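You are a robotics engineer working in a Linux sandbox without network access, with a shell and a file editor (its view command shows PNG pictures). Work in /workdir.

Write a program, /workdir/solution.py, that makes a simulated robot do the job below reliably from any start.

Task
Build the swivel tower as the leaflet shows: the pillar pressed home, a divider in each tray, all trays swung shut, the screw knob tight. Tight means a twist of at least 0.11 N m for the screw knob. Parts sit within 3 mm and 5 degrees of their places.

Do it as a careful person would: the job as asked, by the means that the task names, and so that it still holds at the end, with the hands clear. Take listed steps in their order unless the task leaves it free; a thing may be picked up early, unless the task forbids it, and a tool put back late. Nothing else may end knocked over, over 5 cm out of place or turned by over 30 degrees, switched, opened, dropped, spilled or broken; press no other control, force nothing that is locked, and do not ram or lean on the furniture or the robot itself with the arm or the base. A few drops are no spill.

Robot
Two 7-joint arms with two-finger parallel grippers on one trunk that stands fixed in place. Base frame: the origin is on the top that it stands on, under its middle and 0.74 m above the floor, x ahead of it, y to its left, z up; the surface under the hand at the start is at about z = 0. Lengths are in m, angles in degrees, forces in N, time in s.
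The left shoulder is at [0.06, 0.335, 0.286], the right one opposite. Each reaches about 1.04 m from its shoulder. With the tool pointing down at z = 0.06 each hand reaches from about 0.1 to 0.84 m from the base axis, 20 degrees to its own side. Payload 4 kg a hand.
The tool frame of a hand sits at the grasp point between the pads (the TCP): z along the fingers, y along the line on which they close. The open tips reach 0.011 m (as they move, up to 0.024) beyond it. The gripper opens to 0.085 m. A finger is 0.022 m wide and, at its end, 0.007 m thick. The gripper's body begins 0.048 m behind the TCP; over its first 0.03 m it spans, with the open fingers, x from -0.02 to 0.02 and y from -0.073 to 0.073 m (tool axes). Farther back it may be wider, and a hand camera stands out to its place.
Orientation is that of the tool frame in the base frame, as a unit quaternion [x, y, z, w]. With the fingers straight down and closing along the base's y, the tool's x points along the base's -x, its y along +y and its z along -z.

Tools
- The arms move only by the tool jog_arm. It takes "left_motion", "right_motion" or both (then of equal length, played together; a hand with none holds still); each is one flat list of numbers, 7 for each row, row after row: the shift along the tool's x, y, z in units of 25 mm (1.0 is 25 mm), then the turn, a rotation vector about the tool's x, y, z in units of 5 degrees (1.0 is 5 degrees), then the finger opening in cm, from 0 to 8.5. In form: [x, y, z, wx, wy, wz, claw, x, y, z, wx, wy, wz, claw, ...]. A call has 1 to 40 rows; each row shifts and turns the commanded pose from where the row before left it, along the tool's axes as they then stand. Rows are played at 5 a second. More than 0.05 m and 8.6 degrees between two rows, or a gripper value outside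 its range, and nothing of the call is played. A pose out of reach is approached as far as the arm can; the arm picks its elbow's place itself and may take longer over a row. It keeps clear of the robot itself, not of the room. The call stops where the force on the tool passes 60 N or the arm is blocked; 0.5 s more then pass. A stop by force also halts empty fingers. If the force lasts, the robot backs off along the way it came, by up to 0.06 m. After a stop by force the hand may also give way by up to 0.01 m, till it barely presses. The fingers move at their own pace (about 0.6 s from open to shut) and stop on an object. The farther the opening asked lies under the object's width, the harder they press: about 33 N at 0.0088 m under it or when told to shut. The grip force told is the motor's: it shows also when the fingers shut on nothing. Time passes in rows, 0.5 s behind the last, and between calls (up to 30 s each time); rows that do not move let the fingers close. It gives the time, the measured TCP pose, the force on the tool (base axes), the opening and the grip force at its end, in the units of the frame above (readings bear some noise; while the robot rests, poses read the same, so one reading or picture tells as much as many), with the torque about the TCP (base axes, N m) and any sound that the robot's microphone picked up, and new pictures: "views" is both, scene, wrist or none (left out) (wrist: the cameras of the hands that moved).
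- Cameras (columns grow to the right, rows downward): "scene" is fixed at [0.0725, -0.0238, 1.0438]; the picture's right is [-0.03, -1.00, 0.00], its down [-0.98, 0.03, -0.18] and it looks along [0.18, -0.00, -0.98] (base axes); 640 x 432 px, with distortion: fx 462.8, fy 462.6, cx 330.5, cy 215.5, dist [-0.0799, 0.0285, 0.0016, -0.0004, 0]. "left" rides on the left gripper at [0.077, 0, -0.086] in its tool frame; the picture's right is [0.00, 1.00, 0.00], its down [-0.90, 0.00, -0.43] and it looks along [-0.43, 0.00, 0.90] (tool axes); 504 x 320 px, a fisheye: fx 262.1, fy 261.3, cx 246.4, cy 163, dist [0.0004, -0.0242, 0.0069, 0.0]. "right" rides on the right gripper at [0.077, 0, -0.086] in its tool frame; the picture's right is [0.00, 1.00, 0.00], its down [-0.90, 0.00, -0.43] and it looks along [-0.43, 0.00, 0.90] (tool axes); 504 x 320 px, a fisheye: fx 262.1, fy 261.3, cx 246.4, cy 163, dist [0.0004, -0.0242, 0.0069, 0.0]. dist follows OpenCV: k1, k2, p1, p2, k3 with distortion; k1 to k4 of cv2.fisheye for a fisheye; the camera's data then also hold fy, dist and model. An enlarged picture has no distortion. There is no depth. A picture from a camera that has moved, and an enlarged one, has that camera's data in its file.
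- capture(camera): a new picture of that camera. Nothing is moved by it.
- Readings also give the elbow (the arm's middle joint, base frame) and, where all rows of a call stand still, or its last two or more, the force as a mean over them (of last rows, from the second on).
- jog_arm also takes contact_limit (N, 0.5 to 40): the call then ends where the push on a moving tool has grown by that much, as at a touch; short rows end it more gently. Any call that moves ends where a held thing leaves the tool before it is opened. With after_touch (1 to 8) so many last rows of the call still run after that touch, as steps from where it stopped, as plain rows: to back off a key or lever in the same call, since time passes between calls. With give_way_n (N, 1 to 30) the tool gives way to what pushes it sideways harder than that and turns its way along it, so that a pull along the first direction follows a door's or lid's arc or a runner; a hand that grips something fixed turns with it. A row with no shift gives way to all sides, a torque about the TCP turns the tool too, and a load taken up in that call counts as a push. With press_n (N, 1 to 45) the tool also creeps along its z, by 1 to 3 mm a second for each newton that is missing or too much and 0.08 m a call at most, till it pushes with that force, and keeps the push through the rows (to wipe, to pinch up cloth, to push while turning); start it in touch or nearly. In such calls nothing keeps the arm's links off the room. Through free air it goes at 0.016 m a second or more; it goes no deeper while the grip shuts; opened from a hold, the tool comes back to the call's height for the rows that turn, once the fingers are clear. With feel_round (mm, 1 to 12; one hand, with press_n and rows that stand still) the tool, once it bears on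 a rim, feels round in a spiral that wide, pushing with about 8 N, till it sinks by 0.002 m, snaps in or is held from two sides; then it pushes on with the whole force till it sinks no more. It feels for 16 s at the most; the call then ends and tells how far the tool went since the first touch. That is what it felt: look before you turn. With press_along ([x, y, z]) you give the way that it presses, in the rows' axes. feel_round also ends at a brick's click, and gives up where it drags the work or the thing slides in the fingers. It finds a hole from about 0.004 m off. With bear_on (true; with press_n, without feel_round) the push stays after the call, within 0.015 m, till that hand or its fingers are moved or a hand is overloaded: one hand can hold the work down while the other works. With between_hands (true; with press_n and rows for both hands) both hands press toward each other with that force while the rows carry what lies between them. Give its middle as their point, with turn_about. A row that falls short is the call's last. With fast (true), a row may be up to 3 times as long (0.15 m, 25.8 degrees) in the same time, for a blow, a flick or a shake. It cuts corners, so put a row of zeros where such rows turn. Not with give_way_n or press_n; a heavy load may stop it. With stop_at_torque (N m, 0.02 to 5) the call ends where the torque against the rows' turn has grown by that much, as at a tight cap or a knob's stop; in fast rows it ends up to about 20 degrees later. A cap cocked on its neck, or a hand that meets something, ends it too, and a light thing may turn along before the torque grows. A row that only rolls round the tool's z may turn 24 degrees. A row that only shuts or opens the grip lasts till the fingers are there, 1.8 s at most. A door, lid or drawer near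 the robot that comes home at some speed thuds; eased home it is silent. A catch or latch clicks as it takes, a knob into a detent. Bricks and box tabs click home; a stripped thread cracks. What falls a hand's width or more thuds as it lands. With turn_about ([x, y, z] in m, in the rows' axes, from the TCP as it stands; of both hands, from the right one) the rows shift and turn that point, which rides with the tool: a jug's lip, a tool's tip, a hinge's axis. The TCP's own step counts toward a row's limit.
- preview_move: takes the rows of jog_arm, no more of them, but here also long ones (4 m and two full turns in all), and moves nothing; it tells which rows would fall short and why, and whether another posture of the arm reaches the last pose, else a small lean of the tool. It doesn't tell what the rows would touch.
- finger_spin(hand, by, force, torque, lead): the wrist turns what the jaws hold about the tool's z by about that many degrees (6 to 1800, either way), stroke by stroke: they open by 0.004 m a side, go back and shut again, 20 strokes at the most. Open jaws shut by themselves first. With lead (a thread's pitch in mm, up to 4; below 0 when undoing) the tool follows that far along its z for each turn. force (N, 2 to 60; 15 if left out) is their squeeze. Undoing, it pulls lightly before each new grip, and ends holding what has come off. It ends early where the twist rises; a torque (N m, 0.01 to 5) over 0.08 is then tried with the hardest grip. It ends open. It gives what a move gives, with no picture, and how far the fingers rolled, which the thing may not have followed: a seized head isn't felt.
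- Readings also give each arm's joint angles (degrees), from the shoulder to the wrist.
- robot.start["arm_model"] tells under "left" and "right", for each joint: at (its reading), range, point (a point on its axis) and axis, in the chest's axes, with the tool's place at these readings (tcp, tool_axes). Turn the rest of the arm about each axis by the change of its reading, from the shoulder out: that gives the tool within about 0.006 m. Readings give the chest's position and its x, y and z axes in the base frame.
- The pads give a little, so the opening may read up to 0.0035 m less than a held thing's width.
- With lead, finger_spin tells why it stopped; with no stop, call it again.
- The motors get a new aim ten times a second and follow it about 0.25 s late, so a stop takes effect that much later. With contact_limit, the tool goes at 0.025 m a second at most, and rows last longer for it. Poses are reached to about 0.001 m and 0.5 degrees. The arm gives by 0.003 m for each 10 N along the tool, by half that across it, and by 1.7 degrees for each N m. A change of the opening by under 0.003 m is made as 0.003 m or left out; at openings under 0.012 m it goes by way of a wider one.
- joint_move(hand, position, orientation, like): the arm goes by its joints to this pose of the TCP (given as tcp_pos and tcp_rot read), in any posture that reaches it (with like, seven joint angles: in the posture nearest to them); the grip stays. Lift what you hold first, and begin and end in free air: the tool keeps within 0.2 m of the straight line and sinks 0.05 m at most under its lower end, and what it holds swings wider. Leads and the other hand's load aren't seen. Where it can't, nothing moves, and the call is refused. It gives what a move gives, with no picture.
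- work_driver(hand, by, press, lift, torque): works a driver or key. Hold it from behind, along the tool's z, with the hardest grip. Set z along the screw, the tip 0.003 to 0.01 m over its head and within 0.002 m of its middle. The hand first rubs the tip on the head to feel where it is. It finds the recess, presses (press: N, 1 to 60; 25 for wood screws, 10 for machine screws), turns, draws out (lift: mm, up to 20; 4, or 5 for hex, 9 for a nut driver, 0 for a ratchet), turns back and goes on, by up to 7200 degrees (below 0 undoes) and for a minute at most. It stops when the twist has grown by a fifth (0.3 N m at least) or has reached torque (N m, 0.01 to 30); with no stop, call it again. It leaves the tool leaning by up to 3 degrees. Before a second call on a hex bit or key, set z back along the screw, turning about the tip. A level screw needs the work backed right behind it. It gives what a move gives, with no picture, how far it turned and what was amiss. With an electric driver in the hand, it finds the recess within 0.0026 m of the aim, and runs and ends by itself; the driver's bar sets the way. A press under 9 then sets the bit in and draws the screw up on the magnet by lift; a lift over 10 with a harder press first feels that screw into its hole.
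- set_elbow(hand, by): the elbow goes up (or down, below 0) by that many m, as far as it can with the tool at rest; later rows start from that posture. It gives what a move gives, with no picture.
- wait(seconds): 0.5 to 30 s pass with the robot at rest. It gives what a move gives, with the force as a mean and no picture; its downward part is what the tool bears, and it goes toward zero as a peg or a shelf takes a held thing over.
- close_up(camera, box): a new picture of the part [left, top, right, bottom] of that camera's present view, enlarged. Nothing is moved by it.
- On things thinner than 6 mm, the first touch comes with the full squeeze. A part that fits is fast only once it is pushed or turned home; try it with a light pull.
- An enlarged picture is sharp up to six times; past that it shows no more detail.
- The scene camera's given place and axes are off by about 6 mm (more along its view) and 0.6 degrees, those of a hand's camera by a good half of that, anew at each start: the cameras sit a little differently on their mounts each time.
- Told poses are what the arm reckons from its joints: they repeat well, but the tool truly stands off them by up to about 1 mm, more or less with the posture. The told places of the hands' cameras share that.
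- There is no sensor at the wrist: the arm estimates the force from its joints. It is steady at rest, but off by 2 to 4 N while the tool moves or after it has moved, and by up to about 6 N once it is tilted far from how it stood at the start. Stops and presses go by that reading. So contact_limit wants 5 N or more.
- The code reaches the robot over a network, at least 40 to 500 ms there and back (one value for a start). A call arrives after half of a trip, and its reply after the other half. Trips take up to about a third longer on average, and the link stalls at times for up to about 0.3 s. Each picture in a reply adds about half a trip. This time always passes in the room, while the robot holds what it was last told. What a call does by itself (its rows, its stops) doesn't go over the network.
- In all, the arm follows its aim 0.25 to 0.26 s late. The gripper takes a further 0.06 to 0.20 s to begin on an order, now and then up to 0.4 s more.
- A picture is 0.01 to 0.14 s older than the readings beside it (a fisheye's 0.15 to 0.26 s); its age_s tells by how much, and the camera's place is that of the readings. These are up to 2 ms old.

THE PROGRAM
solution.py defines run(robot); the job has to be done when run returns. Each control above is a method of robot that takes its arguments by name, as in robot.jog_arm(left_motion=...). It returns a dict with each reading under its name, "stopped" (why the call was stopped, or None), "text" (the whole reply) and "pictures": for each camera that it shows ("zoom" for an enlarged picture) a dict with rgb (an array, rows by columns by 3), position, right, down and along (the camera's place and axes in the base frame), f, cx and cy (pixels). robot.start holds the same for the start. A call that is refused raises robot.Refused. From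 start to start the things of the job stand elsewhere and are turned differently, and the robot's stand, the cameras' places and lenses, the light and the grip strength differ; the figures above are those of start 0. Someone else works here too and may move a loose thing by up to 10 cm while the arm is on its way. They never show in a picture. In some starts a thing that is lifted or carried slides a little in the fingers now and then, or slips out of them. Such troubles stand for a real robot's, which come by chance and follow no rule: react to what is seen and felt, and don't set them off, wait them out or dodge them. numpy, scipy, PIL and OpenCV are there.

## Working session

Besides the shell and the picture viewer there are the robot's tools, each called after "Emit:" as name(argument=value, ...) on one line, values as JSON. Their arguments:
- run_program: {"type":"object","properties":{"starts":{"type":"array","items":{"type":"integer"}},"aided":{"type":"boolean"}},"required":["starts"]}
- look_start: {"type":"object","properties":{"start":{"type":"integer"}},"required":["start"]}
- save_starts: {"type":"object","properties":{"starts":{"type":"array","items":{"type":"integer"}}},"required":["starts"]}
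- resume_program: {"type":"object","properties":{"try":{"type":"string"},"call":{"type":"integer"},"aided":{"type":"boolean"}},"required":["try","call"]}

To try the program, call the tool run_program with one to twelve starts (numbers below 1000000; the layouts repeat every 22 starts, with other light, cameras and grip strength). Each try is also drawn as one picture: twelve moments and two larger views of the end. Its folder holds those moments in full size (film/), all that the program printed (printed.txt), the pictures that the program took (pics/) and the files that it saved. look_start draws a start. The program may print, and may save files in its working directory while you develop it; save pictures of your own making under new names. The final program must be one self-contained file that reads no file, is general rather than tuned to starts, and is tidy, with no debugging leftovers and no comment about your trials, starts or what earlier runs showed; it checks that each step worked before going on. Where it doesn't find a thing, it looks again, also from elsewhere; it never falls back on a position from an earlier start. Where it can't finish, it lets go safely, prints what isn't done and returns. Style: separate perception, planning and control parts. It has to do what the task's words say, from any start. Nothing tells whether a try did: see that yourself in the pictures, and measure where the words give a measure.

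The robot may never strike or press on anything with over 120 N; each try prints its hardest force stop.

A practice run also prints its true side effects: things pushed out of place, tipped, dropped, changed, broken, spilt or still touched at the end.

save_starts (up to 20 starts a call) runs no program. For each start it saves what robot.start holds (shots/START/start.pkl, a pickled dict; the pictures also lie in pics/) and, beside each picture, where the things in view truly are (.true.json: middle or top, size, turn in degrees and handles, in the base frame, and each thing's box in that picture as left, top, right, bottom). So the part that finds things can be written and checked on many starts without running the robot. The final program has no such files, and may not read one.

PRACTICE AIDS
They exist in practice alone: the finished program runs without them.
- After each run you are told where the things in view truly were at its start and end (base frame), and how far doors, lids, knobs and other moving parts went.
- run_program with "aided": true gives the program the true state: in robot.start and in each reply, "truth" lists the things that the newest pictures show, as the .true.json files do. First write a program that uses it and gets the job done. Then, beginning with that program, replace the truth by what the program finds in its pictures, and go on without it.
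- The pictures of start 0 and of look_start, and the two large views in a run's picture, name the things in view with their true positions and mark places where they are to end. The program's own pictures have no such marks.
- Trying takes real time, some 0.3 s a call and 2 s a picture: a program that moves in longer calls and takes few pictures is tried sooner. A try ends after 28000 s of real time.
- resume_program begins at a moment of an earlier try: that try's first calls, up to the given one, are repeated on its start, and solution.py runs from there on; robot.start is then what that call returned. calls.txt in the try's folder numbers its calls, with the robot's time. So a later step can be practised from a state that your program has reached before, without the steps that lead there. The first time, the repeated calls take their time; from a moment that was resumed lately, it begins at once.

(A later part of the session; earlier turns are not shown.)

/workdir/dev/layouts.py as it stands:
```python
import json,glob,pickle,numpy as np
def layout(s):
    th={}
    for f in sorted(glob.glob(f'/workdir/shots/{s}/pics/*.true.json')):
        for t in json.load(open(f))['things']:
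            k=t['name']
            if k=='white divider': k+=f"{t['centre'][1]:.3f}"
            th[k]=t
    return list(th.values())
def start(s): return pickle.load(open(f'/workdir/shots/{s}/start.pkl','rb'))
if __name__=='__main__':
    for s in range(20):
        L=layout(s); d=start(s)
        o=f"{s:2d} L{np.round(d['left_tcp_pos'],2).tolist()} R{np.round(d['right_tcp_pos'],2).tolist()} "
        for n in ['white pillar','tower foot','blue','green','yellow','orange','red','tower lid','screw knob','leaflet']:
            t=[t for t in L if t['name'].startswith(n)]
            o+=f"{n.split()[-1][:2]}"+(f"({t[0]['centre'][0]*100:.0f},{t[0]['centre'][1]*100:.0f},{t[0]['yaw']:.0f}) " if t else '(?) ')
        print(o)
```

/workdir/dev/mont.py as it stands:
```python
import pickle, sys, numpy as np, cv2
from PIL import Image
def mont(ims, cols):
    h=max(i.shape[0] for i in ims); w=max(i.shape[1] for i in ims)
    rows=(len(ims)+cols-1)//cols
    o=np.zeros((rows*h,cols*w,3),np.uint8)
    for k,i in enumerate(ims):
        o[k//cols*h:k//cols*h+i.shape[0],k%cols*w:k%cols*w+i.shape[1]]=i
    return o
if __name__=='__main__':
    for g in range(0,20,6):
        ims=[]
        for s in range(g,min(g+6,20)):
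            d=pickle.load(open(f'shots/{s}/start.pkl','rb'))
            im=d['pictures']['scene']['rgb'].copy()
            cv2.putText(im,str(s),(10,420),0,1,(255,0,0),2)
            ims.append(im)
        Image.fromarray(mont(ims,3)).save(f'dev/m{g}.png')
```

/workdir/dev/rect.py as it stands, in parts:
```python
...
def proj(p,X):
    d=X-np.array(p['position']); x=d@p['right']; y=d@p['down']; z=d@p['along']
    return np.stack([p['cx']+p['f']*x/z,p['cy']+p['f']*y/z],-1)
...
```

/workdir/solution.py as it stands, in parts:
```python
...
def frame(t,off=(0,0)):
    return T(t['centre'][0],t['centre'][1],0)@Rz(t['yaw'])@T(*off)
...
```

View /workdir/dev/v.png

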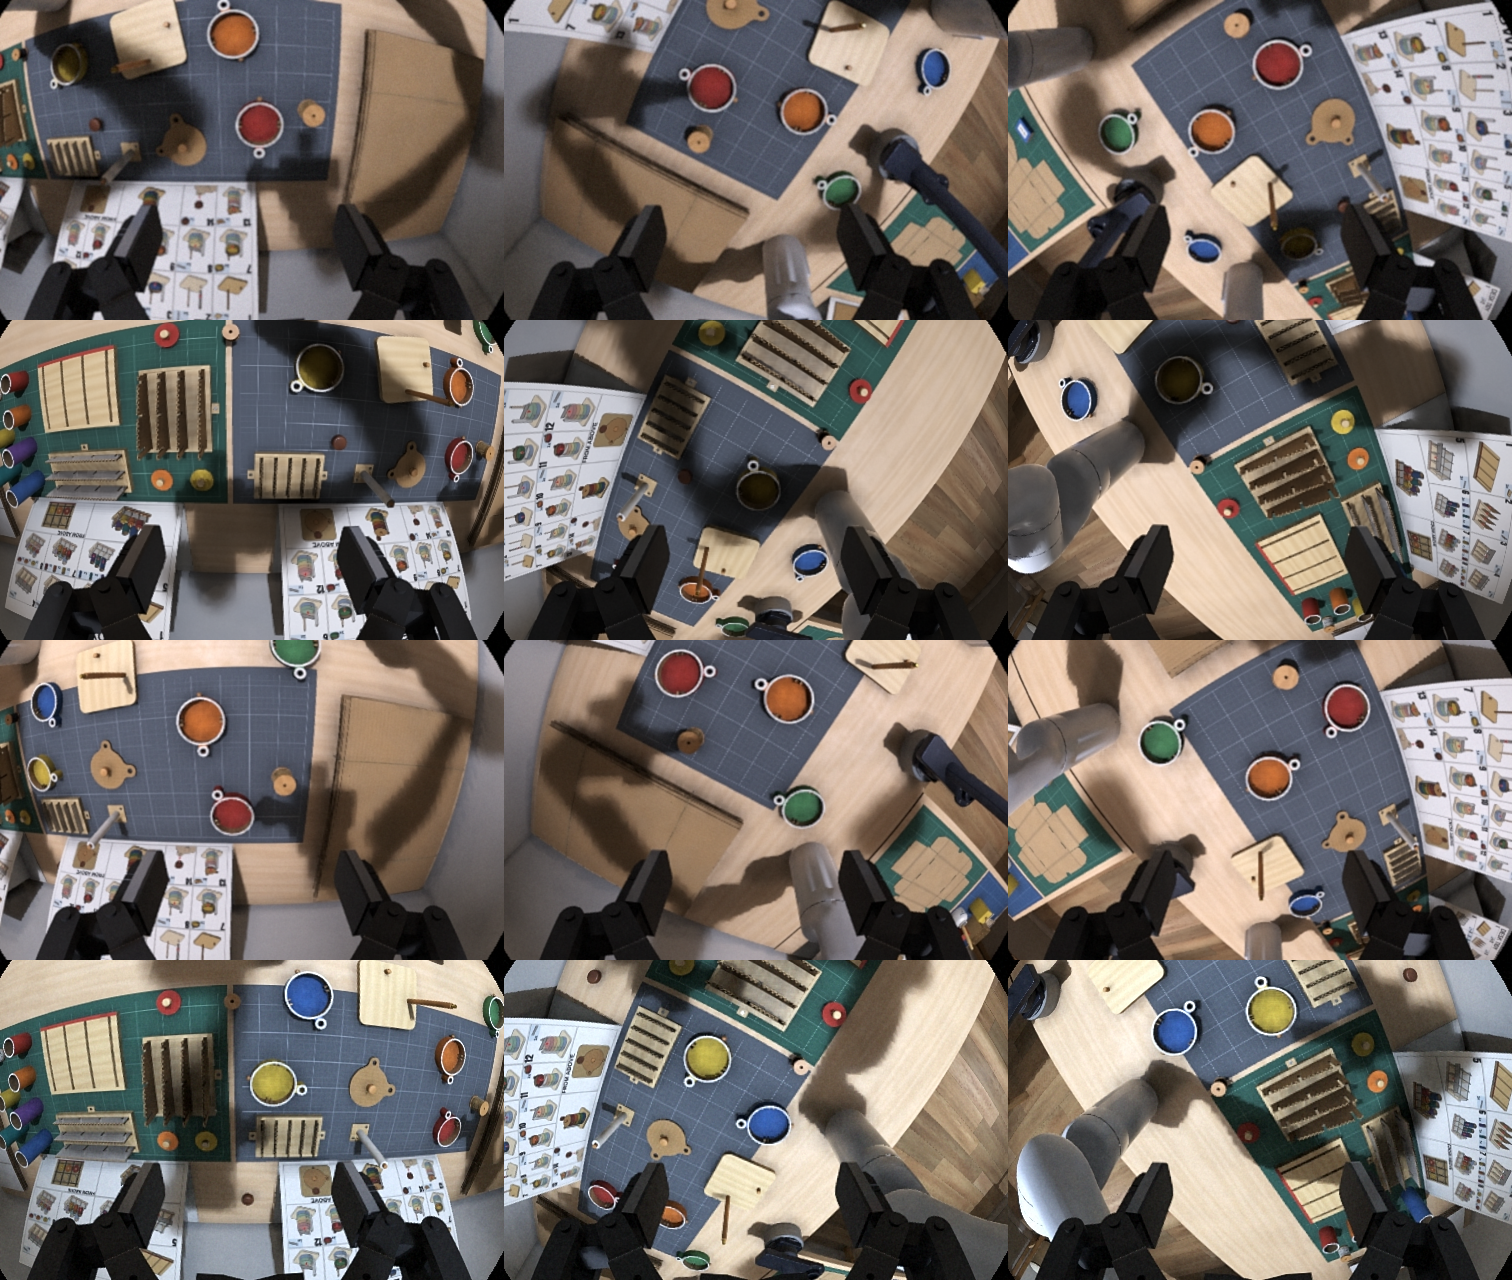

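View /workdir/dev/v1.png

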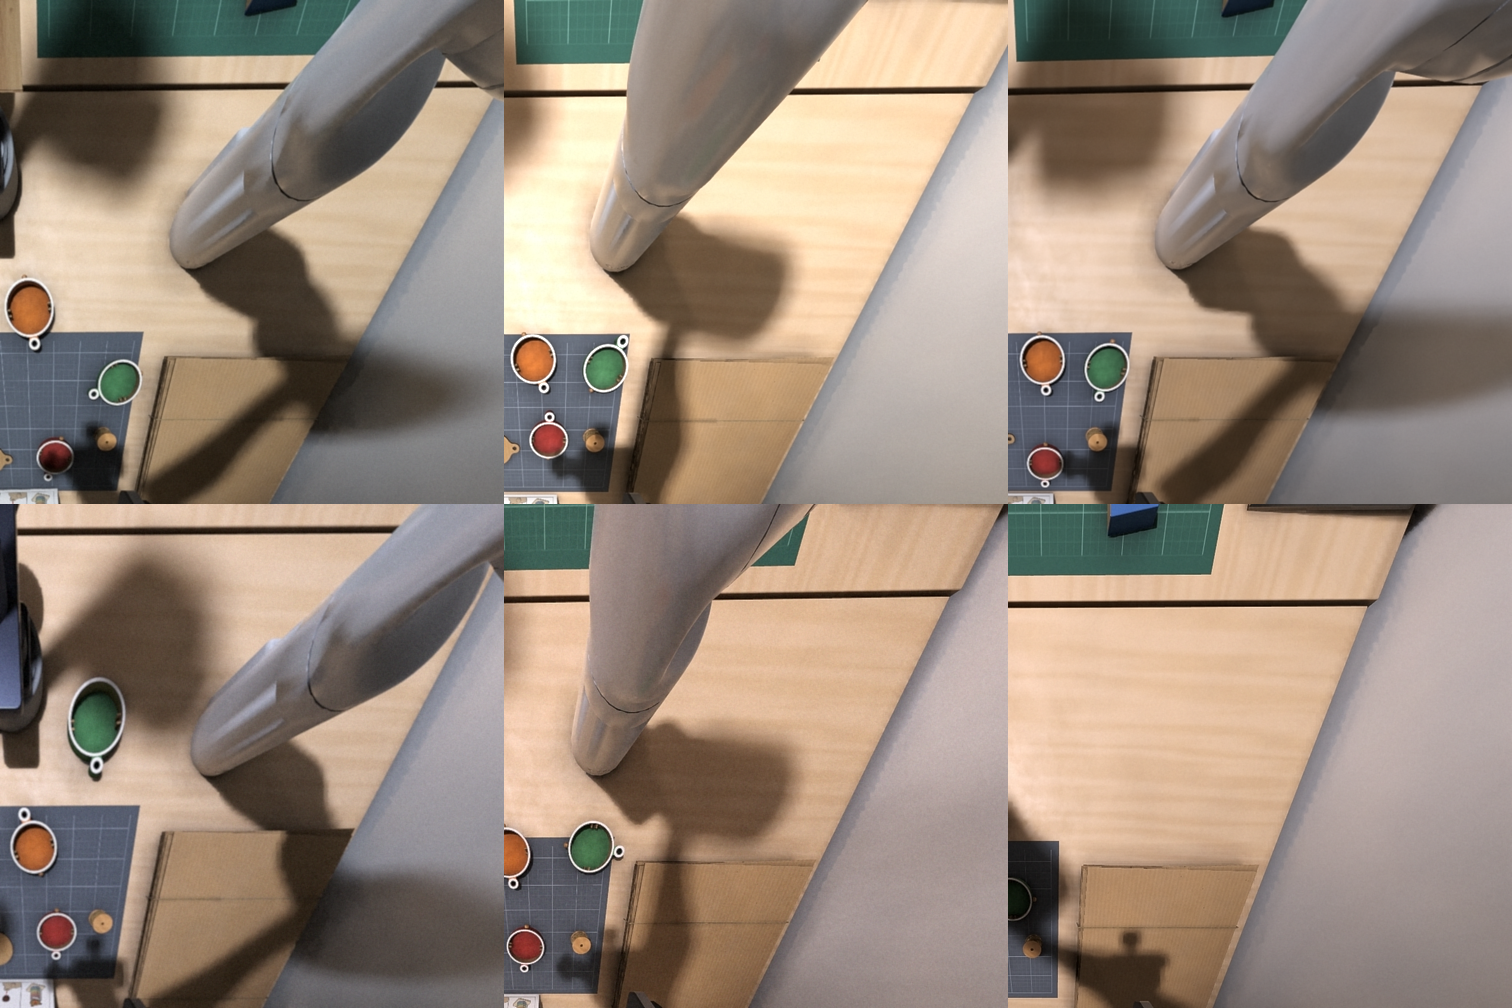

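```bash
mkdir -p /workdir/src; cd /workdir/src
cat > 00_head.py <<'E'
"""Builds the swivel tower: pillar, five trays with a divider each, lid and screw knob.

The file has five parts: geometry, the shapes of the parts and of the hand, perception
(outlines fitted to pictures), planning (grips and arm routes), control (the robot's calls),
and then the job that ties them together.  Lengths are in metres and angles in degrees.
"""
import itertools
from dataclasses import dataclass, field

import cv2
import numpy as np
from scipy.spatial.transform import Rotation

MM = 0.001


class Trouble(Exception):
    """A step did not work; the message says how."""
E
cat > 10_geometry.py <<'E'


# ======================================================================================
# Geometry
# ======================================================================================

inv = np.linalg.inv
norm = np.linalg.norm


def shift(x=0.0, y=0.0, z=0.0):
    pose = np.eye(4)
    pose[:3, 3] = x, y, z
    return pose


def turn(vector):
    """The pose of a rotation vector given in radians."""
    pose = np.eye(4)
    pose[:3, :3] = cv2.Rodrigues(np.array(vector, float))[0]
    return pose


def turn_x(angle):
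    return turn([np.radians(angle), 0, 0])


def turn_y(angle):
    return turn([0, np.radians(angle), 0])


def turn_z(angle):
    return turn([0, 0, np.radians(angle)])


def rotation_vector(pose):
    return Rotation.from_matrix(pose[:3, :3]).as_rotvec()


def nudge(step):
    """The pose of a small step: three shifts and a rotation vector."""
    return shift(*step[:3]) @ turn(step[3:])


def step_between(start, end):
    change = inv(start) @ end
    return np.r_[change[:3, 3], rotation_vector(change)]


def place(pose, points):
    return np.asarray(points, float) @ pose[:3, :3].T + pose[:3, 3]


def yaw_of(pose):
    return np.degrees(np.arctan2(pose[1, 0], pose[0, 0]))


def tilt_of(pose):
    return np.degrees(np.arccos(np.clip(pose[2, 2], -1, 1)))


def wrap(angle):
    return (angle + 180) % 360 - 180


def apart(a, b):
    """The level distance between two poses."""
    return norm(a[:2, 3] - b[:2, 3])


def unit(vectors):
    return vectors / (norm(vectors, axis=-1, keepdims=True) + 1e-12)


DOWN = turn_y(180)


@dataclass
class Solid:
    """A box, or a cylinder along its own z, round the origin of `pose`."""
    pose: np.ndarray
    half: np.ndarray
    round: bool = False

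    def moved(self, pose):
        return Solid(pose @ self.pose, self.half, self.round)

    def local(self, points):
        return (points - self.pose[:3, 3]) @ self.pose[:3, :3]

    def distance(self, points):
        """Signed distances of points from the surface."""
        p = self.local(points)
        if self.round:
            out = np.stack([np.hypot(p[..., 0], p[..., 1]), abs(p[..., 2])], -1) - self.half[1:]
        else:
            out = abs(p) - self.half
        return norm(np.maximum(out, 0), axis=-1) + np.minimum(out.max(-1), 0)

    def hides(self, eye, points, depth=1.5 * MM):
        """Whether the sight line to each point runs through more than `depth` of the solid."""
        start = self.local(eye)
        ray = self.local(points) - start + 1e-12
        low, high = (-self.half - start) / ray, (self.half - start) / ray
        enter, leave = np.minimum(low, high).max(-1), np.maximum(low, high).min(-1)
        if self.round:
            a, b = (ray[..., :2] ** 2).sum(-1), ray[..., :2] @ start[:2]
            root = np.sqrt(np.maximum(b * b - a * (start[:2] @ start[:2] - self.half[0] ** 2), 0))
            enter, leave = np.maximum(enter, (-b - root) / a), np.minimum(leave, (-b + root) / a)
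        return (np.minimum(leave, 1) - np.maximum(enter, 0)) * norm(ray, axis=-1) > depth

    def surface(self, spacing):
        """Points spread over the surface."""
        ticks = [np.linspace(-1, 1, int(np.ceil(2 * h / spacing)) + 1) for h in self.half]
        grid = np.stack(np.meshgrid(*ticks), -1).reshape(-1, 3)
        grid = grid[abs(grid).max(1) == 1]
        if self.round:
            grid[:, :2] = unit(grid[:, :2]) * abs(grid[:, :2]).max(1, keepdims=True)
        return place(self.pose, grid * self.half)


def box(x, y, z):
    """A box from its three spans in millimetres."""
    spans = np.array([x, y, z], float) * MM
    return Solid(shift(*spans.mean(1)), abs(spans[:, 1] - spans[:, 0]) / 2)


def cylinder(radius, z, at=(0, 0)):
    """An upright cylinder, in millimetres."""
    half = np.array([radius, radius, abs(z[1] - z[0]) / 2]) * MM
    return Solid(shift(at[0] * MM, at[1] * MM, np.mean(z) * MM), half, True)


def bar(start, end, width, thickness):
    """A box between two (y, z) points that is `width` wide along x, in millimetres."""
    start, end = np.array(start, float), np.array(end, float)
    angle = np.degrees(np.arctan2(*(end - start)[::-1]))
    half = np.array([width, norm(end - start), thickness]) / 2 * MM
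    return Solid(shift(0, *(start + end) / 2 * MM) @ turn_x(angle), half)


def clearance(points, solids):
    """The least distance between points and solids."""
    return min((solid.distance(points).min() for solid in solids), default=1.0)
E
cat > 20_shapes.py <<'E'


# ======================================================================================
# Shapes of the parts and of the hand (in millimetres)
#
# Foot, trays, dividers and lid share one frame: the origin is under the middle of a tray,
# y points to the rod and -x to the pillar.
# ======================================================================================

ROD_AT, PEG_AT = (0, 52), (-49.5, 0)
ROD, PEG = shift(0, ROD_AT[1] * MM), shift(PEG_AT[0] * MM)
FOOT_TOP, TRAY_HEIGHT, TRAY_FLOOR = 15 * MM, 24 * MM, 3 * MM
ROD_SHOULDER, STUD_TOP, PEG_TOP = 141 * MM, 152 * MM, 28 * MM
PILLAR_LENGTH, STAND_TOP = 129 * MM, 4 * MM
DIVIDER_HEIGHT, SLOT_FLOOR, SLOT_PITCH = 20 * MM, 8 * MM, 26 * MM
TRAY_ORDER = ("blue", "green", "yellow", "orange", "red")
TRAY_HUES = {"red": 357, "orange": 25, "yellow": 52, "green": 145, "blue": 217}


def arc(radius, z, at=(0, 0), span=(0, 360), white=0, spacing=4):
    """Edge samples (point, direction, white) along a level circle.

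    `white` is 1 where the inner side is the whiter one, -1 for the outer side, 0 if unknown.
    """
    length = np.radians(span[1] - span[0])
    count = max(int(np.ceil(length * radius / spacing)), int(np.ceil(length * 2.5)))
    angle = np.radians(span[0]) + (np.arange(count) + 0.5) * length / count
    c, s, one = np.cos(angle), np.sin(angle), np.ones(count)
    points = np.stack([at[0] + radius * c, at[1] + radius * s, z * one], 1) * MM
    return np.c_[points, -s, c, 0 * one, white * one]


def line(start, end, white=0, spacing=4):
    """Edge samples along a line; `white` is 1 where its left side is the whiter one."""
    start, end = np.array(start, float), np.array(end, float)
    count = int(np.ceil(norm(end - start) / spacing))
    points = start + ((np.arange(count) + 0.5) / count)[:, None] * (end - start)
    return np.c_[points * MM, np.tile(np.r_[unit(end - start), white], (count, 1))]


def rectangle(width, length, z, at=(0, 0), corner=0, white=0):
    """Edge samples round a level rectangle with rounded corners."""
    x, y = width / 2 - corner, length / 2 - corner
    centres = np.array([(x, y), (-x, y), (-x, -y), (x, -y)]) + at
    edges = []
    for k, out in enumerate(np.array([(0, 1), (-1, 0), (0, -1), (1, 0)]) * corner):
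        edges.append(line([*centres[k] + out, z], [*centres[(k + 1) % 4] + out, z], white))
        if corner:
            edges.append(arc(corner, z, centres[k], (90 * k, 90 * k + 90), white))
    return np.vstack(edges)


@dataclass
class Shape:
    """What a part looks like and the room that it takes."""
    edges: list                                  # sharp edges, as arrays of samples
    solids: list
    posts: list = field(default_factory=list)    # cylinders: (at, radius, z span, white)

    def samples(self, eye):
        """All edge samples as seen from `eye`, a point in the shape's frame."""
        samples = list(self.edges)
        for at, radius, (low, high), white in self.posts:
            toward = eye[:2] / MM - at
            lean = np.arccos(min(radius / norm(toward), 1))
            for side, span in ((1, (low, high)), (-1, (high, low))):
                angle = np.arctan2(toward[1], toward[0]) + side * lean
                x, y = np.array(at) + radius * np.array([np.cos(angle), np.sin(angle)])
                samples.append(line([x, y, span[0]], [x, y, span[1]], white))
        return np.vstack(samples)


FOOT_MIDDLE = (-6.5, 8.5)
FOOT_OUTLINE = rectangle(124, 126, 15, FOOT_MIDDLE, corner=15)
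FOOT = Shape(
    [FOOT_OUTLINE, arc(3, 152, ROD_AT)],
    [box((-68.5, 55.5), (-54.5, 71.5), (0, 15)), cylinder(5, (15, 141), ROD_AT),
     cylinder(3, (141, 152), ROD_AT), cylinder(4, (15, 28), PEG_AT)],
    [(ROD_AT, 5, (18, 139), 0), (ROD_AT, 3, (143, 151), 0), (PEG_AT, 4, (16, 26), 0)])

TRAY_RIM = np.vstack([arc(41, 24, span=(105, 435), white=1), arc(37.7, 24, white=-1)])
TRAY = Shape(
    [TRAY_RIM, arc(9.5, 24, ROD_AT, (-50, 230), white=1, spacing=2),
     arc(5.4, 24, ROD_AT, white=-1, spacing=2)],
    [cylinder(41, (0, 24)), cylinder(9.5, (0, 24), ROD_AT), box((-5, 5), (-49, -41), (7, 17))])

DIVIDER = Shape(
    [rectangle(74, 3, 20)],
    [box((-37, 37), (-1.5, 1.5), (0, 20))])

RACK_OUTLINE = rectangle(90, 127, 14)
RACK = Shape([RACK_OUTLINE], [box((-45, 45), (-63.5, 63.5), (0, 14))])

STAND_OUTLINE = rectangle(40, 40, 4)
STAND = Shape([STAND_OUTLINE], [box((-20, 20), (-20, 20), (0, 4))])

PILLAR = Shape(
    [arc(8, 120, spacing=3), arc(4, 129, spacing=3)],
    [cylinder(8, (0, 120)), cylinder(4, (120, 129))],
    [((0, 0), 8, (2, 119), 1)])

LID_DISC = np.vstack([arc(42.5, 5, span=(106, 163)), arc(42.5, 5, span=(197, 434))])
LID = Shape(
    [LID_DISC, arc(12.3, 5, ROD_AT, (-25, 205), spacing=3), arc(5.4, 5, ROD_AT, spacing=2),
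     arc(12.3, 5, PEG_AT, (70, 290), spacing=3), arc(4.6, 5, PEG_AT, spacing=2), arc(8.5, 25)],
    [cylinder(42.5, (0, 5)), cylinder(12.3, (0, 5), ROD_AT), cylinder(12.3, (0, 5), PEG_AT),
     cylinder(8.5, (5, 25))])

KNOB_CAP = arc(14, 18, spacing=2)
KNOB = Shape([KNOB_CAP], [cylinder(14, (9, 18)), cylinder(9, (0, 21))])


def finger_reach(gap):
    """How far the finger tips stand beyond the TCP at an opening."""
    return (np.sqrt(57.15 ** 2 - (gap / MM / 2 - 5.5) ** 2) - 33.2) * MM


def finger_solids(gap):
    """The parts of both fingers that go down round a thing, in the tool frame."""
    inner, tip = gap / MM / 2, finger_reach(gap) / MM
    return [box((-11, 11), (side * inner, side * (inner + thickness)), span)
            for side in (1, -1)
            for thickness, span in ((6.5, (tip - 7, tip)), (12.5, (tip - 44, tip - 7)))]


def hand_solids(gap):
    """The gripper behind its fingers, with the camera and the wrist, in the tool frame."""
    inner, tip = gap / MM / 2, finger_reach(gap) / MM
    knuckle = 57 + 10 * gap / 0.085
    solids = [box((-30, 30), (-42, 42), (-105, -68)), cylinder(40, (-290, -105)),
              box((-57, -31), (-17, 17), (-125, -87)), box((62, 100), (-14, 14), (-120, -93)),
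              box((30, 82), (-48, 48), (-176, -140))]
    for side in (1, -1):
        joint = (side * (inner + 8), tip - 44)
        solids += [bar(joint, (side * 13, -78), 39, 12),
                   bar((side * (inner + 14), tip - 40), (side * knuckle, -62), 27, 14),
                   bar((side * (knuckle + 4), -58), (side * 32, -92), 27, 16)]
    return solids
E
cat > 30_perception.py <<'E'


# ======================================================================================
# Perception
# ======================================================================================

@dataclass
class Body:
    """A shape at a pose."""
    shape: Shape
    pose: np.ndarray

    def solids(self):
        return [solid.moved(self.pose) for solid in self.shape.solids]


class Mount:
    """How a camera truly sits against its told place, and how well that is known."""

    def __init__(self, place_doubt, angle_doubt):
        self.error = np.eye(4)
        self.weight = np.diag(np.repeat([place_doubt, np.radians(angle_doubt)], 3) ** -2.0)


class View:
    """A picture with its camera; `cover` holds the solids of the hand that carries it."""

    def __init__(self, picture, mount, cover=()):
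        self.picture, self.mount, self.cover = picture, mount, list(cover)
        self.told = shift(*picture["position"])
        self.told[:3, :3] = Rotation.from_matrix(
            np.array([picture[axis] for axis in ("right", "down", "along")]).T).as_matrix()
        rgb = cv2.GaussianBlur(picture["rgb"].astype(np.float32), (0, 0), 0.6)
        self.colours = np.dstack([rgb, rgb.min(2)])
        self.size = np.array(rgb.shape[1::-1])

    @property
    def pose(self):
        return self.told @ self.mount.error

    def project(self, points):
        """The pixels of points, and whether they lie in the picture."""
        picture, pose = self.picture, self.pose
        p = (points - pose[:3, 3]) @ pose[:3, :3]
        flat = p[..., :2] / np.maximum(p[..., 2:], 1e-3)
        square = (flat ** 2).sum(-1, keepdims=True) + 1e-12
        if picture.get("model") == "fisheye":
            angle = np.arctan(np.sqrt(square))
            bend = np.polyval([*picture["dist"][::-1], 1], angle ** 2)
            flat = flat * angle * bend / np.sqrt(square)
        elif picture.get("dist") is not None:
            k1, k2, p1, p2, k3 = picture["dist"]
            flat = (flat * (np.polyval([k3, k2, k1, 1], square) + 2 * flat @ [[p2], [p1]])
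                    + square * [p2, p1])
        focal = [picture["f"], picture.get("fy", picture["f"])]
        pixels = flat * focal + [picture["cx"], picture["cy"]]
        inside = (pixels > 2).all(-1) & (pixels < self.size - 3).all(-1) & (square[..., 0] < 3.2)
        return pixels, inside

    def visible(self, points, solids=()):
        seen, eye = self.project(points)[1], self.pose[:3, 3]
        for solid in [*self.cover, *solids]:
            seen &= ~solid.hides(eye, points)
        return seen

    def read(self, pixels):
        """Red, green, blue and whiteness at a two-dimensional array of pixels."""
        return cv2.remap(self.colours, pixels.astype(np.float32), None, cv2.INTER_LINEAR,
                         borderMode=cv2.BORDER_REPLICATE)

    def colour(self, points, solids=()):
        """The median colour of the points in sight, or None if most are hidden."""
        seen = self.visible(points, solids)
        if seen.mean() < 0.5:
            return None
        return np.median(self.read(self.project(points[seen])[0][None])[0, :, :3], axis=0)


class EdgeTrace:
    """The edges that a view shows across the visible samples of a body's outline."""
    STEP = 0.5

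    def __init__(self, body, view, solids):
        self.view, self.body = view, body
        eye = place(inv(body.pose), view.pose[:3, 3])
        samples = body.shape.samples(eye)
        points = place(body.pose, samples[:, :3])
        seen = view.visible(points, [*solids, *body.solids()])
        along = samples[:, 3:6] @ body.pose[:3, :3].T
        pixels = view.project(points)[0]
        slope = np.stack([view.project(points + 1e-5 * axis)[0] - pixels
                          for axis in np.eye(3)], -1) / 1e-5
        tangent = np.einsum("nij,nj->ni", slope, along)
        seen &= norm(tangent, axis=1) > 0.2 * norm(slope[:, 0], axis=1)
        self.total, self.count = len(samples), int(seen.sum())
        self.local, self.white = samples[seen, :3], samples[seen, 6]
        self.points, self.pixels, self.tangent = points[seen], pixels[seen], unit(tangent[seen])
        self.normal = self.tangent[:, ::-1] * [-1, 1]
        self.pull = np.einsum("ni,nij->nj", self.normal, slope[seen])

    def response(self, pose):
        """How far each edge moves, in pixels, per step of whatever has that pose."""
        pull = self.pull @ pose[:3, :3]
        return np.c_[pull, np.cross(place(inv(pose), self.points), pull)]

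    def scan(self, reach):
        """Finds the edges within `reach` pixels: their offsets and strengths."""
        ticks = np.arange(-np.ceil(reach / self.STEP) - 3, np.ceil(reach / self.STEP) + 4)
        across = self.pixels[:, None] + (ticks * self.STEP)[:, None] * self.normal[:, None]
        left, middle, right = (self.view.read(across + side * self.tangent[:, None])
                               for side in (-1, 0, 1))
        colour = (left + middle + right) / 3
        rise = colour[:, 2:] - colour[:, :-2]
        slant = norm((right - left)[:, 1:-1, :3], axis=2) / 2 / np.sqrt(3)
        size = np.where(self.white[:, None] == 0, norm(rise[..., :3], axis=2) / np.sqrt(3),
                        np.maximum(rise[..., 3] * -self.white[:, None], 0))
        before, peak, after = size[:, :-2], size[:, 1:-1], size[:, 2:]
        contrast = peak / (colour[:, 2:-2, :3].mean(2) + 25)
        strength = contrast ** 2 / (contrast ** 2 + 0.05 ** 2)
        strength *= peak ** 2 / (peak ** 2 + (2 * slant[:, 1:-1]) ** 2 + 1e-6)
        self.strength = np.where((peak > before) & (peak >= after), strength, 0)
        bend = np.minimum(before - 2 * peak + after, -1e-6)
        self.offset = (ticks[2:-2] + np.clip((before - after) / (2 * bend), -1, 1)) * self.STEP

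    def nearest(self, blur):
        """For each sample, the offset and the weight of the likeliest edge."""
        weight = self.strength * np.exp(-0.5 * (self.offset / blur[:, None]) ** 2)
        best = np.arange(self.count), weight.argmax(1)
        return self.offset[best], weight[best]

    def blur(self, doubt):
        """A doubt in metres as pixels."""
        return np.hypot(norm(self.pull, axis=1) * doubt, 0.6)

    def votes(self, steps, doubt):
        """The support of the edges for each of some small steps of the body."""
        moves = self.response(self.body.pose) @ steps.T
        self.scan(min(abs(moves).max(), 80) + 1)
        sigma = np.median(self.blur(doubt)) / self.STEP
        spread = cv2.GaussianBlur(self.strength.astype(np.float32), (2 * int(3 * sigma) + 1, 1),
                                  sigma) * sigma * np.sqrt(2 * np.pi)
        width = spread.shape[1]
        index = np.clip(np.rint(moves / self.STEP).astype(int) + width // 2, 0, width - 1)
        return np.take_along_axis(np.minimum(spread, 1), index, 1).sum(0)


def traces_of(body, views, solids):
    traces = (EdgeTrace(body, view, solids) for view in views)
    return [trace for trace in traces if trace.count >= 6]


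def in_metres(six):
    """Three lengths in millimetres and three angles in degrees as metres and radians."""
    return np.array(six, float) * np.repeat([MM, np.pi / 180], 3)


def search(body, views, span, solids=(), ticks=15):
    """Moves a body to the best place on a grid of steps within `span` (mm and degrees)."""
    span = in_metres(span)
    axes = [np.linspace(-s, s, ticks) if s else [0] for s in span]
    steps = np.array(list(itertools.product(*axes)))
    doubt = max(span[:3].max(), 0.04 * span[3:].max()) / (ticks - 1)
    traces = traces_of(body, views, solids)
    if traces:
        votes = sum(trace.votes(steps, doubt) for trace in traces)
        votes *= 1 - 0.03 * ((steps / np.maximum(span, 1e-9)) ** 2).sum(1)
        body.pose = body.pose @ nudge(steps[votes.argmax()])


def refine(bodies, views, freedom, solids=(), mounts=(), doubts=(1.0, 0.6, 0.4, 0.25)):
    """Fits bodies to the edges next to their outlines, and with them the given mounts.

    `freedom` tells how far a body may be off along and about its axes (mm and degrees).
    """
    size = 6 * (len(bodies) + len(mounts))
    stiffness = np.diag(np.maximum(in_metres(freedom), 1e-7) ** -2.0)
    starts = [body.pose for body in bodies] + [mount.error for mount in mounts]
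    priors = [stiffness] * len(bodies) + [mount.weight for mount in mounts]
    for doubt in doubts:
        matrix, vector = np.zeros((size, size)), np.zeros(size)
        now = [body.pose for body in bodies] + [mount.error for mount in mounts]
        for k, prior in enumerate(priors):
            matrix[6 * k:6 * k + 6, 6 * k:6 * k + 6] = prior
            vector[6 * k:6 * k + 6] = prior @ step_between(now[k], starts[k])
        for k, body in enumerate(bodies):
            others = [s for other in bodies if other is not body for s in other.solids()]
            for trace in traces_of(body, views, [*solids, *others]):
                blur = trace.blur(doubt * MM)
                trace.scan(2.5 * blur.max())
                offset, weight = trace.nearest(blur)
                rows = np.zeros((trace.count, size))
                rows[:, 6 * k:6 * k + 6] = trace.response(body.pose)
                if trace.view.mount in mounts:
                    m = 6 * (len(bodies) + mounts.index(trace.view.mount))
                    rows[:, m:m + 6] = -trace.response(trace.view.pose)
                weight = weight / trace.blur(0.3 * MM) ** 2
                matrix += rows.T @ (rows * weight[:, None])
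                vector += rows.T @ (offset * weight)
        step = np.linalg.solve(matrix, vector).reshape(-1, 6)
        for body, change in zip(bodies, step):
            body.pose = body.pose @ nudge(change)
        for mount, change in zip(mounts, step[len(bodies):]):
            mount.error = mount.error @ nudge(change)


def support(body, view, solids=()):
    """The share of a body's visible outline that lies on edges, and the share that is visible."""
    trace = EdgeTrace(body, view, solids)
    if trace.count < 6:
        return 0.0, 0.0
    blur = trace.blur(0.4 * MM)
    trace.scan(2 * blur.max())
    return trace.nearest(blur)[1].mean(), trace.count / trace.total


class Plan:
    """The directions of the edges that a view shows, laid out on a level plane."""
    CELL = 2 * MM

    def __init__(self, view, height, middle, reach):
        self.view, self.corner = view, np.asarray(middle) - reach
        x, y = (self.corner[k] + np.arange(0, 2 * reach[k], self.CELL) for k in (0, 1))
        points = np.dstack([*np.meshgrid(x, y), np.full((len(y), len(x)), height)])
        pixels, inside = view.project(points)
        colour = cv2.GaussianBlur(np.log(view.read(pixels)[..., :3] + 25), (0, 0), 0.6)
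        dx, dy = (cv2.Sobel(colour, -1, *order, scale=0.125) for order in ((1, 0), (0, 1)))
        damp = inside / ((dx * dx + dy * dy).mean(2) + 0.035 ** 2)
        self.field = [((dy * dy - dx * dx).mean(2) * damp).astype(np.float32),
                      (-2 * (dx * dy).mean(2) * damp).astype(np.float32)]

    def match(self, outline, yaw):
        """How well an outline, turned by `yaw`, fits at each cell."""
        pose = turn_z(yaw)
        cells = place(pose, outline[:, :3])[:, :2] / self.CELL
        along = place(pose, outline[:, 3:6])
        half = int(abs(cells).max()) + 2
        column, row = (np.rint(cells).astype(int) + half).T
        score = 0
        for layer, part in zip(self.field, (along[:, 0] ** 2 - along[:, 1] ** 2,
                                            2 * along[:, 0] * along[:, 1])):
            kernel = np.zeros((2 * half + 1, 2 * half + 1), np.float32)
            np.add.at(kernel, (row, column), part / len(outline))
            score = score + cv2.filter2D(layer, -1, kernel, borderType=cv2.BORDER_CONSTANT)
        return score

    def peaks(self, outline, yaws, count):
        """The best places for an outline, as (score, pose)."""
        scores = np.array([self.match(outline, yaw) for yaw in yaws])
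        best = scores.max(0)
        rows, columns = np.nonzero((best == cv2.dilate(best, np.ones((15, 15)))) & (best > 0.2))
        order = np.argsort(-best[rows, columns])[:count]
        return [(best[r, c], shift(*self.corner + np.array([c, r]) * self.CELL)
                 @ turn_z(yaws[scores[:, r, c].argmax()]))
                for r, c in zip(rows[order], columns[order])]
E
cd /workdir; cat > build.sh <<'E'
#!/bin/bash
# build.sh [dev-file ...]: concatenates src/*.py (+ dev extras) into solution.py
cd /workdir; cat src/*.py "$@" > solution.py; cat src/*.py > dev/core.py
E
chmod +x build.sh; cat src/*.py > dev/core.py; python3 -c "
import sys; sys.path.insert(0,'dev'); import core"
```

```text
(no output)
```

```bash
cd /workdir; ls runs/003_start0/*.pkl runs/006_start0/*.pkl | xargs -n1 basename | tr '\n' ' '; cat > dev/util.py <<'E'
import pickle,sys,json,time; sys.path.insert(0,'/workdir/dev')
from core import *
from mont import mont; from PIL import Image
np.set_printoptions(precision=3,suppress=True,linewidth=200)
def save(ims,cols=3,f='/workdir/dev/v.png'): Image.fromarray(mont(ims,cols)).save(f)
def overlay(view,bodies,solids=(),scale=2,crop=None,label='',gain=1.0):
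    im=cv2.resize(np.clip(view.picture['rgb']*gain,0,255).astype(np.uint8),None,fx=scale,fy=scale,interpolation=cv2.INTER_CUBIC)
    allp=[]
    for b in bodies:
        oth=[s for o in bodies if o is not b for s in o.solids()]
        t=EdgeTrace(b,view,[*solids,*oth])
        if t.count<1: continue
        bl=t.blur(0.4*MM); t.scan(2*bl.max()); off,w=t.nearest(bl)
        for p,ww in zip(t.pixels,w):
            cv2.circle(im,tuple(np.rint(((p+0.5)*scale-0.5)*8).astype(int)),8,(0,255,0) if ww>0.4 else (255,0,255),-1,cv2.LINE_AA,3)
        allp.append(t.pixels)
    if crop and allp:
        c=(np.vstack(allp).min(0)+np.vstack(allp).max(0))/2*scale
        x,y=np.clip(c-crop/2,0,np.maximum(np.array(im.shape[1::-1])-crop,0)).astype(int); im=im[y:y+crop,x:x+crop].copy()
    cv2.putText(im,label,(4,16),0,0.5,(255,255,0),1)
    return im
OFF={'tower foot':(6.5,-8.5),'tower lid':(9.5,-11)}
def true_pose(t):
    off=OFF.get(t['name'],(0,-6.5) if 'tray' in t['name'] else (0,0))
    return shift(t['centre'][0],t['centre'][1],t['foot_top_z'][0])@turn_z(t['yaw'])@shift(off[0]*MM,off[1]*MM)
def shape_of(n):
    return TRAY if 'tray' in n else {'tower foot':FOOT,'tower lid':LID,'white pillar':PILLAR,'white divider':DIVIDER,'screw knob':KNOB}.get(n)
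def zoom(path,mount=None):
    p=pickle.load(open(path,'rb'))
    cover=[s.moved(p['tool']) for s in hand_solids(p['gap'])+finger_solids(p['gap'])] if 'tool' in p else []
    return View(p,mount or Mount(0.004,0.4),cover)
E
cat > dev/t2.py <<'E'
from util import *
ims=[]
for f,n in [('007_start0/p_pre','white pillar'),('007_start0/t0_pre','blue round tray'),('006_start0/l_pre','tower lid'),('007_start0/k_pre','screw knob'),('007_start0/p_grip','white pillar'),('007_start0/t2_pre','yellow round tray')]:
    try: v=zoom(f'/workdir/runs/{f}.pkl')
    except Exception as e: print(e); continue
    from layouts import layout
    t=[t for t in layout(0) if t['name']==n][0]
    b=Body(shape_of(n),true_pose(t)); p0=b.pose
    t0=time.time(); search(b,[v],(8,8,0,0,0,0)); t1=time.time(); refine([b],[v],(5,5,5,0,0,5)); t2=time.time()
    print(f,step_between(p0,b.pose)/in_metres([1]*6),support(b,v),t1-t0,t2-t1)
    ims.append(overlay(v,[b],scale=1.3,label=f))
save(ims)
E
cd dev; python3 t2.py
```

```text
blue0.pkl blue1.pkl blue2.pkl foot0.pkl foot1.pkl foot2.pkl knob0.pkl knob1.pkl lid0.pkl lid1.pkl pil0.pkl pil1.pkl pil2.pkl rack0.pkl rack1.pkl rack2.pkl d_grip.pkl d_in.pkl d_lift.pkl d_off.pkl d_over.pkl d_over2.pkl d_pre.pkl p_grip.pkl p_lift.pkl p_over.pkl p_pre.pkl p_press.pkl p_touch.pkl t_grip.pkl t_lift.pkl t_lower.pkl t_off.pkl t_over.pkl t_over2.pkl t_pre.pkl t_shut.pkl t_thread.pkl 007_start0/p_pre [-2.232  0.73   2.998  0.     0.     0.   ] (np.float64(0.6465511146999822), 0.967741935483871) 0.005639553070068359 0.009173870086669922
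007_start0/t0_pre [ 0.472 -1.28  -0.39   0.    -0.    -0.287] (np.float64(0.9485022819763052), 0.9130434782608695) 0.012756586074829102 0.014973640441894531
[Errno 2] No such file or directory: '/workdir/runs/006_start0/l_pre.pkl'
007_start0/k_pre [ 0.124 -1.263 -0.374  0.     0.     0.   ] (np.float64(0.5842763207418906), 1.0) 0.0074214935302734375 0.010299921035766602
007_start0/p_grip [-1.887  1.466 -0.     0.     0.     0.   ] (np.float64(0.7830079245177055), 0.44086021505376344) 0.0072748661041259766 0.011632680892944336
007_start0/t2_pre [-0.104 -0.635 -0.02   0.    -0.    -0.308] (np.float64(0.9131273352752787), 0.9130434782608695) 0.012106895446777344 0.016444921493530273
```

View /workdir/dev/v.png

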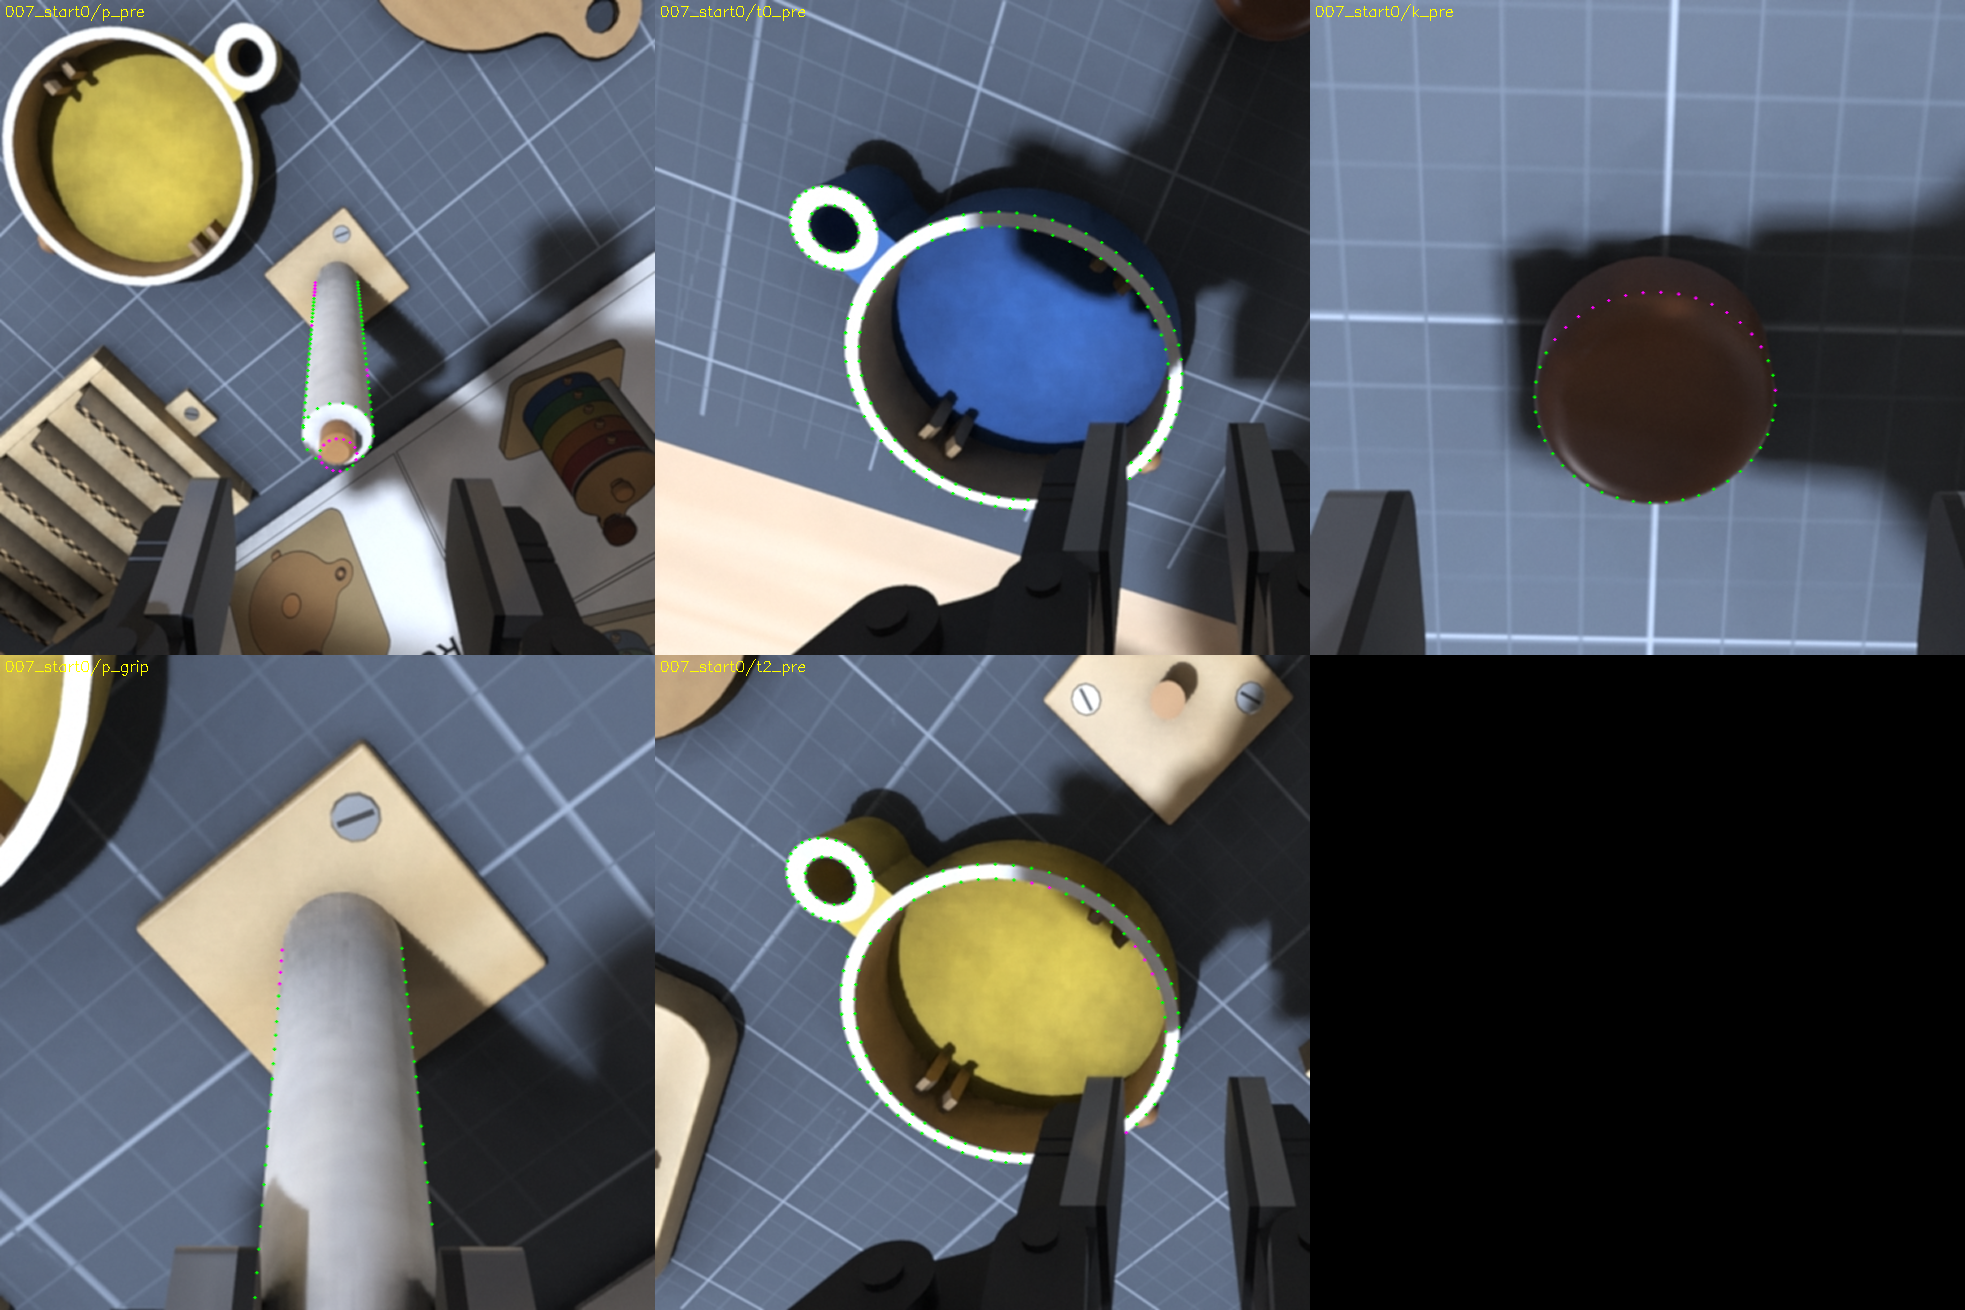

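```bash
cd /workdir/dev; cat > t3.py <<'E'
from util import *
from layouts import layout
L=layout(0); m=Mount(0.004,0.4)
V={n:zoom(f'/workdir/runs/003_start0/{n}.pkl',m) for n in 'blue0 blue1 blue2 foot0 foot1 foot2 knob0 knob1 lid0 lid1 pil0 pil1 pil2 rack0 rack1 rack2'.split()}
B={}
for k,n in [('blue','blue round tray'),('foot','tower foot'),('knob','screw knob'),('lid','tower lid'),('pil','white pillar')]:
    t=[t for t in L if t['name']==n][0]; B[k]=Body(shape_of(n),true_pose(t))
B['rack']=Body(RACK,shift(0.48,-0.285))
P0={k:b.pose for k,b in B.items()}
for n,v in V.items(): print(n,v.told[:3,3],v.told[:3,2],round(v.picture['f']))
refine([B['blue'],B['foot']],[v for n,v in V.items() if n[:-1] in('blue','foot')],(1,1,0,0,0,1),mounts=[m],doubts=(3,2,1,0.6,0.4,0.25,0.25))
print('mount',step_between(np.eye(4),m.error)/in_metres([1]*6))
for k,b in B.items():
    vs=[v for n,v in V.items() if n[:-1]==k]
    refine([b],vs,(2,2,0,0,0,2)); print(k,step_between(P0[k],b.pose)/in_metres([1]*6),[round(support(b,v)[0],2) for v in vs])
pickle.dump((m.error,{k:b.pose for k,b in B.items()}),open('cal003.pkl','wb'))
save([overlay(V[n],[B[n[:-1]]],scale=1,label=n) for n in 'foot0 foot2 knob0 knob1 lid0 lid1 pil1 rack1'.split()],4)
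E
python3 t3.py
```

```text
blue0 [ 0.276 -0.27   0.212] [ 0.006 -0.003 -1.   ] 717
blue1 [ 0.163 -0.27   0.232] [ 0.566 -0.    -0.824] 717
blue2 [ 0.223 -0.416  0.218] [ 0.242  0.662 -0.709] 800
foot0 [ 0.259 -0.057  0.329] [ 0.006  0.001 -1.   ] 750
foot1 [ 0.148 -0.248  0.272] [ 0.381  0.632 -0.675] 621
foot2 [ 0.182 -0.194  0.259] [ 0.417  0.708 -0.57 ] 1404
knob0 [ 0.379 -0.296  0.191] [ 0.002 -0.002 -1.   ] 1786
knob1 [ 0.222 -0.296  0.262] [ 0.791  0.003 -0.611] 1880
lid0 [ 0.376 -0.043  0.32 ] [ 0.211  0.001 -0.977] 962
lid1 [ 0.251 -0.067  0.238] [ 0.601  0.222 -0.768] 962
pil0 [ 0.283 -0.13   0.231] [ 0.764  0.001 -0.645] 680
pil1 [ 0.322 -0.13   0.254] [ 0.766  0.003 -0.643] 1880
pil2 [ 0.283 -0.129  0.241] [ 0.64  -0.002 -0.768] 1880
rack0 [ 0.48  -0.284  0.238] [ 0.002 -0.005 -1.   ] 542
rack1 [ 0.339 -0.284  0.187] [ 0.642  0.003 -0.766] 542
rack2 [ 0.419 -0.424  0.265] [ 0.28   0.645 -0.711] 542
mount [-1.974 -1.396 -0.738 -0.071 -0.066 -0.159]
blue [ 0.13   0.162  0.     0.    -0.    -0.279] [np.float64(0.9), np.float64(0.87), np.float64(0.94)]
foot [-0.419 -0.062 -0.     0.    -0.    -0.458] [np.float64(0.72), np.float64(0.73), np.float64(0.57)]
knob [ 0.394  0.323 -0.     0.     0.     0.   ] [np.float64(0.83), 0.0]
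lid [-0.788 -0.04   0.     0.    -0.    -0.27 ] [np.float64(0.69), np.float64(0.36)]
pil [ 0.205  0.699  0.    -0.    -0.    -0.   ] [np.float64(0.25), np.float64(0.36), np.float64(0.75)]
rack [ 0.29  -0.119  0.     0.    -0.    -0.011] [np.float64(0.7), np.float64(0.59), np.float64(0.66)]
```

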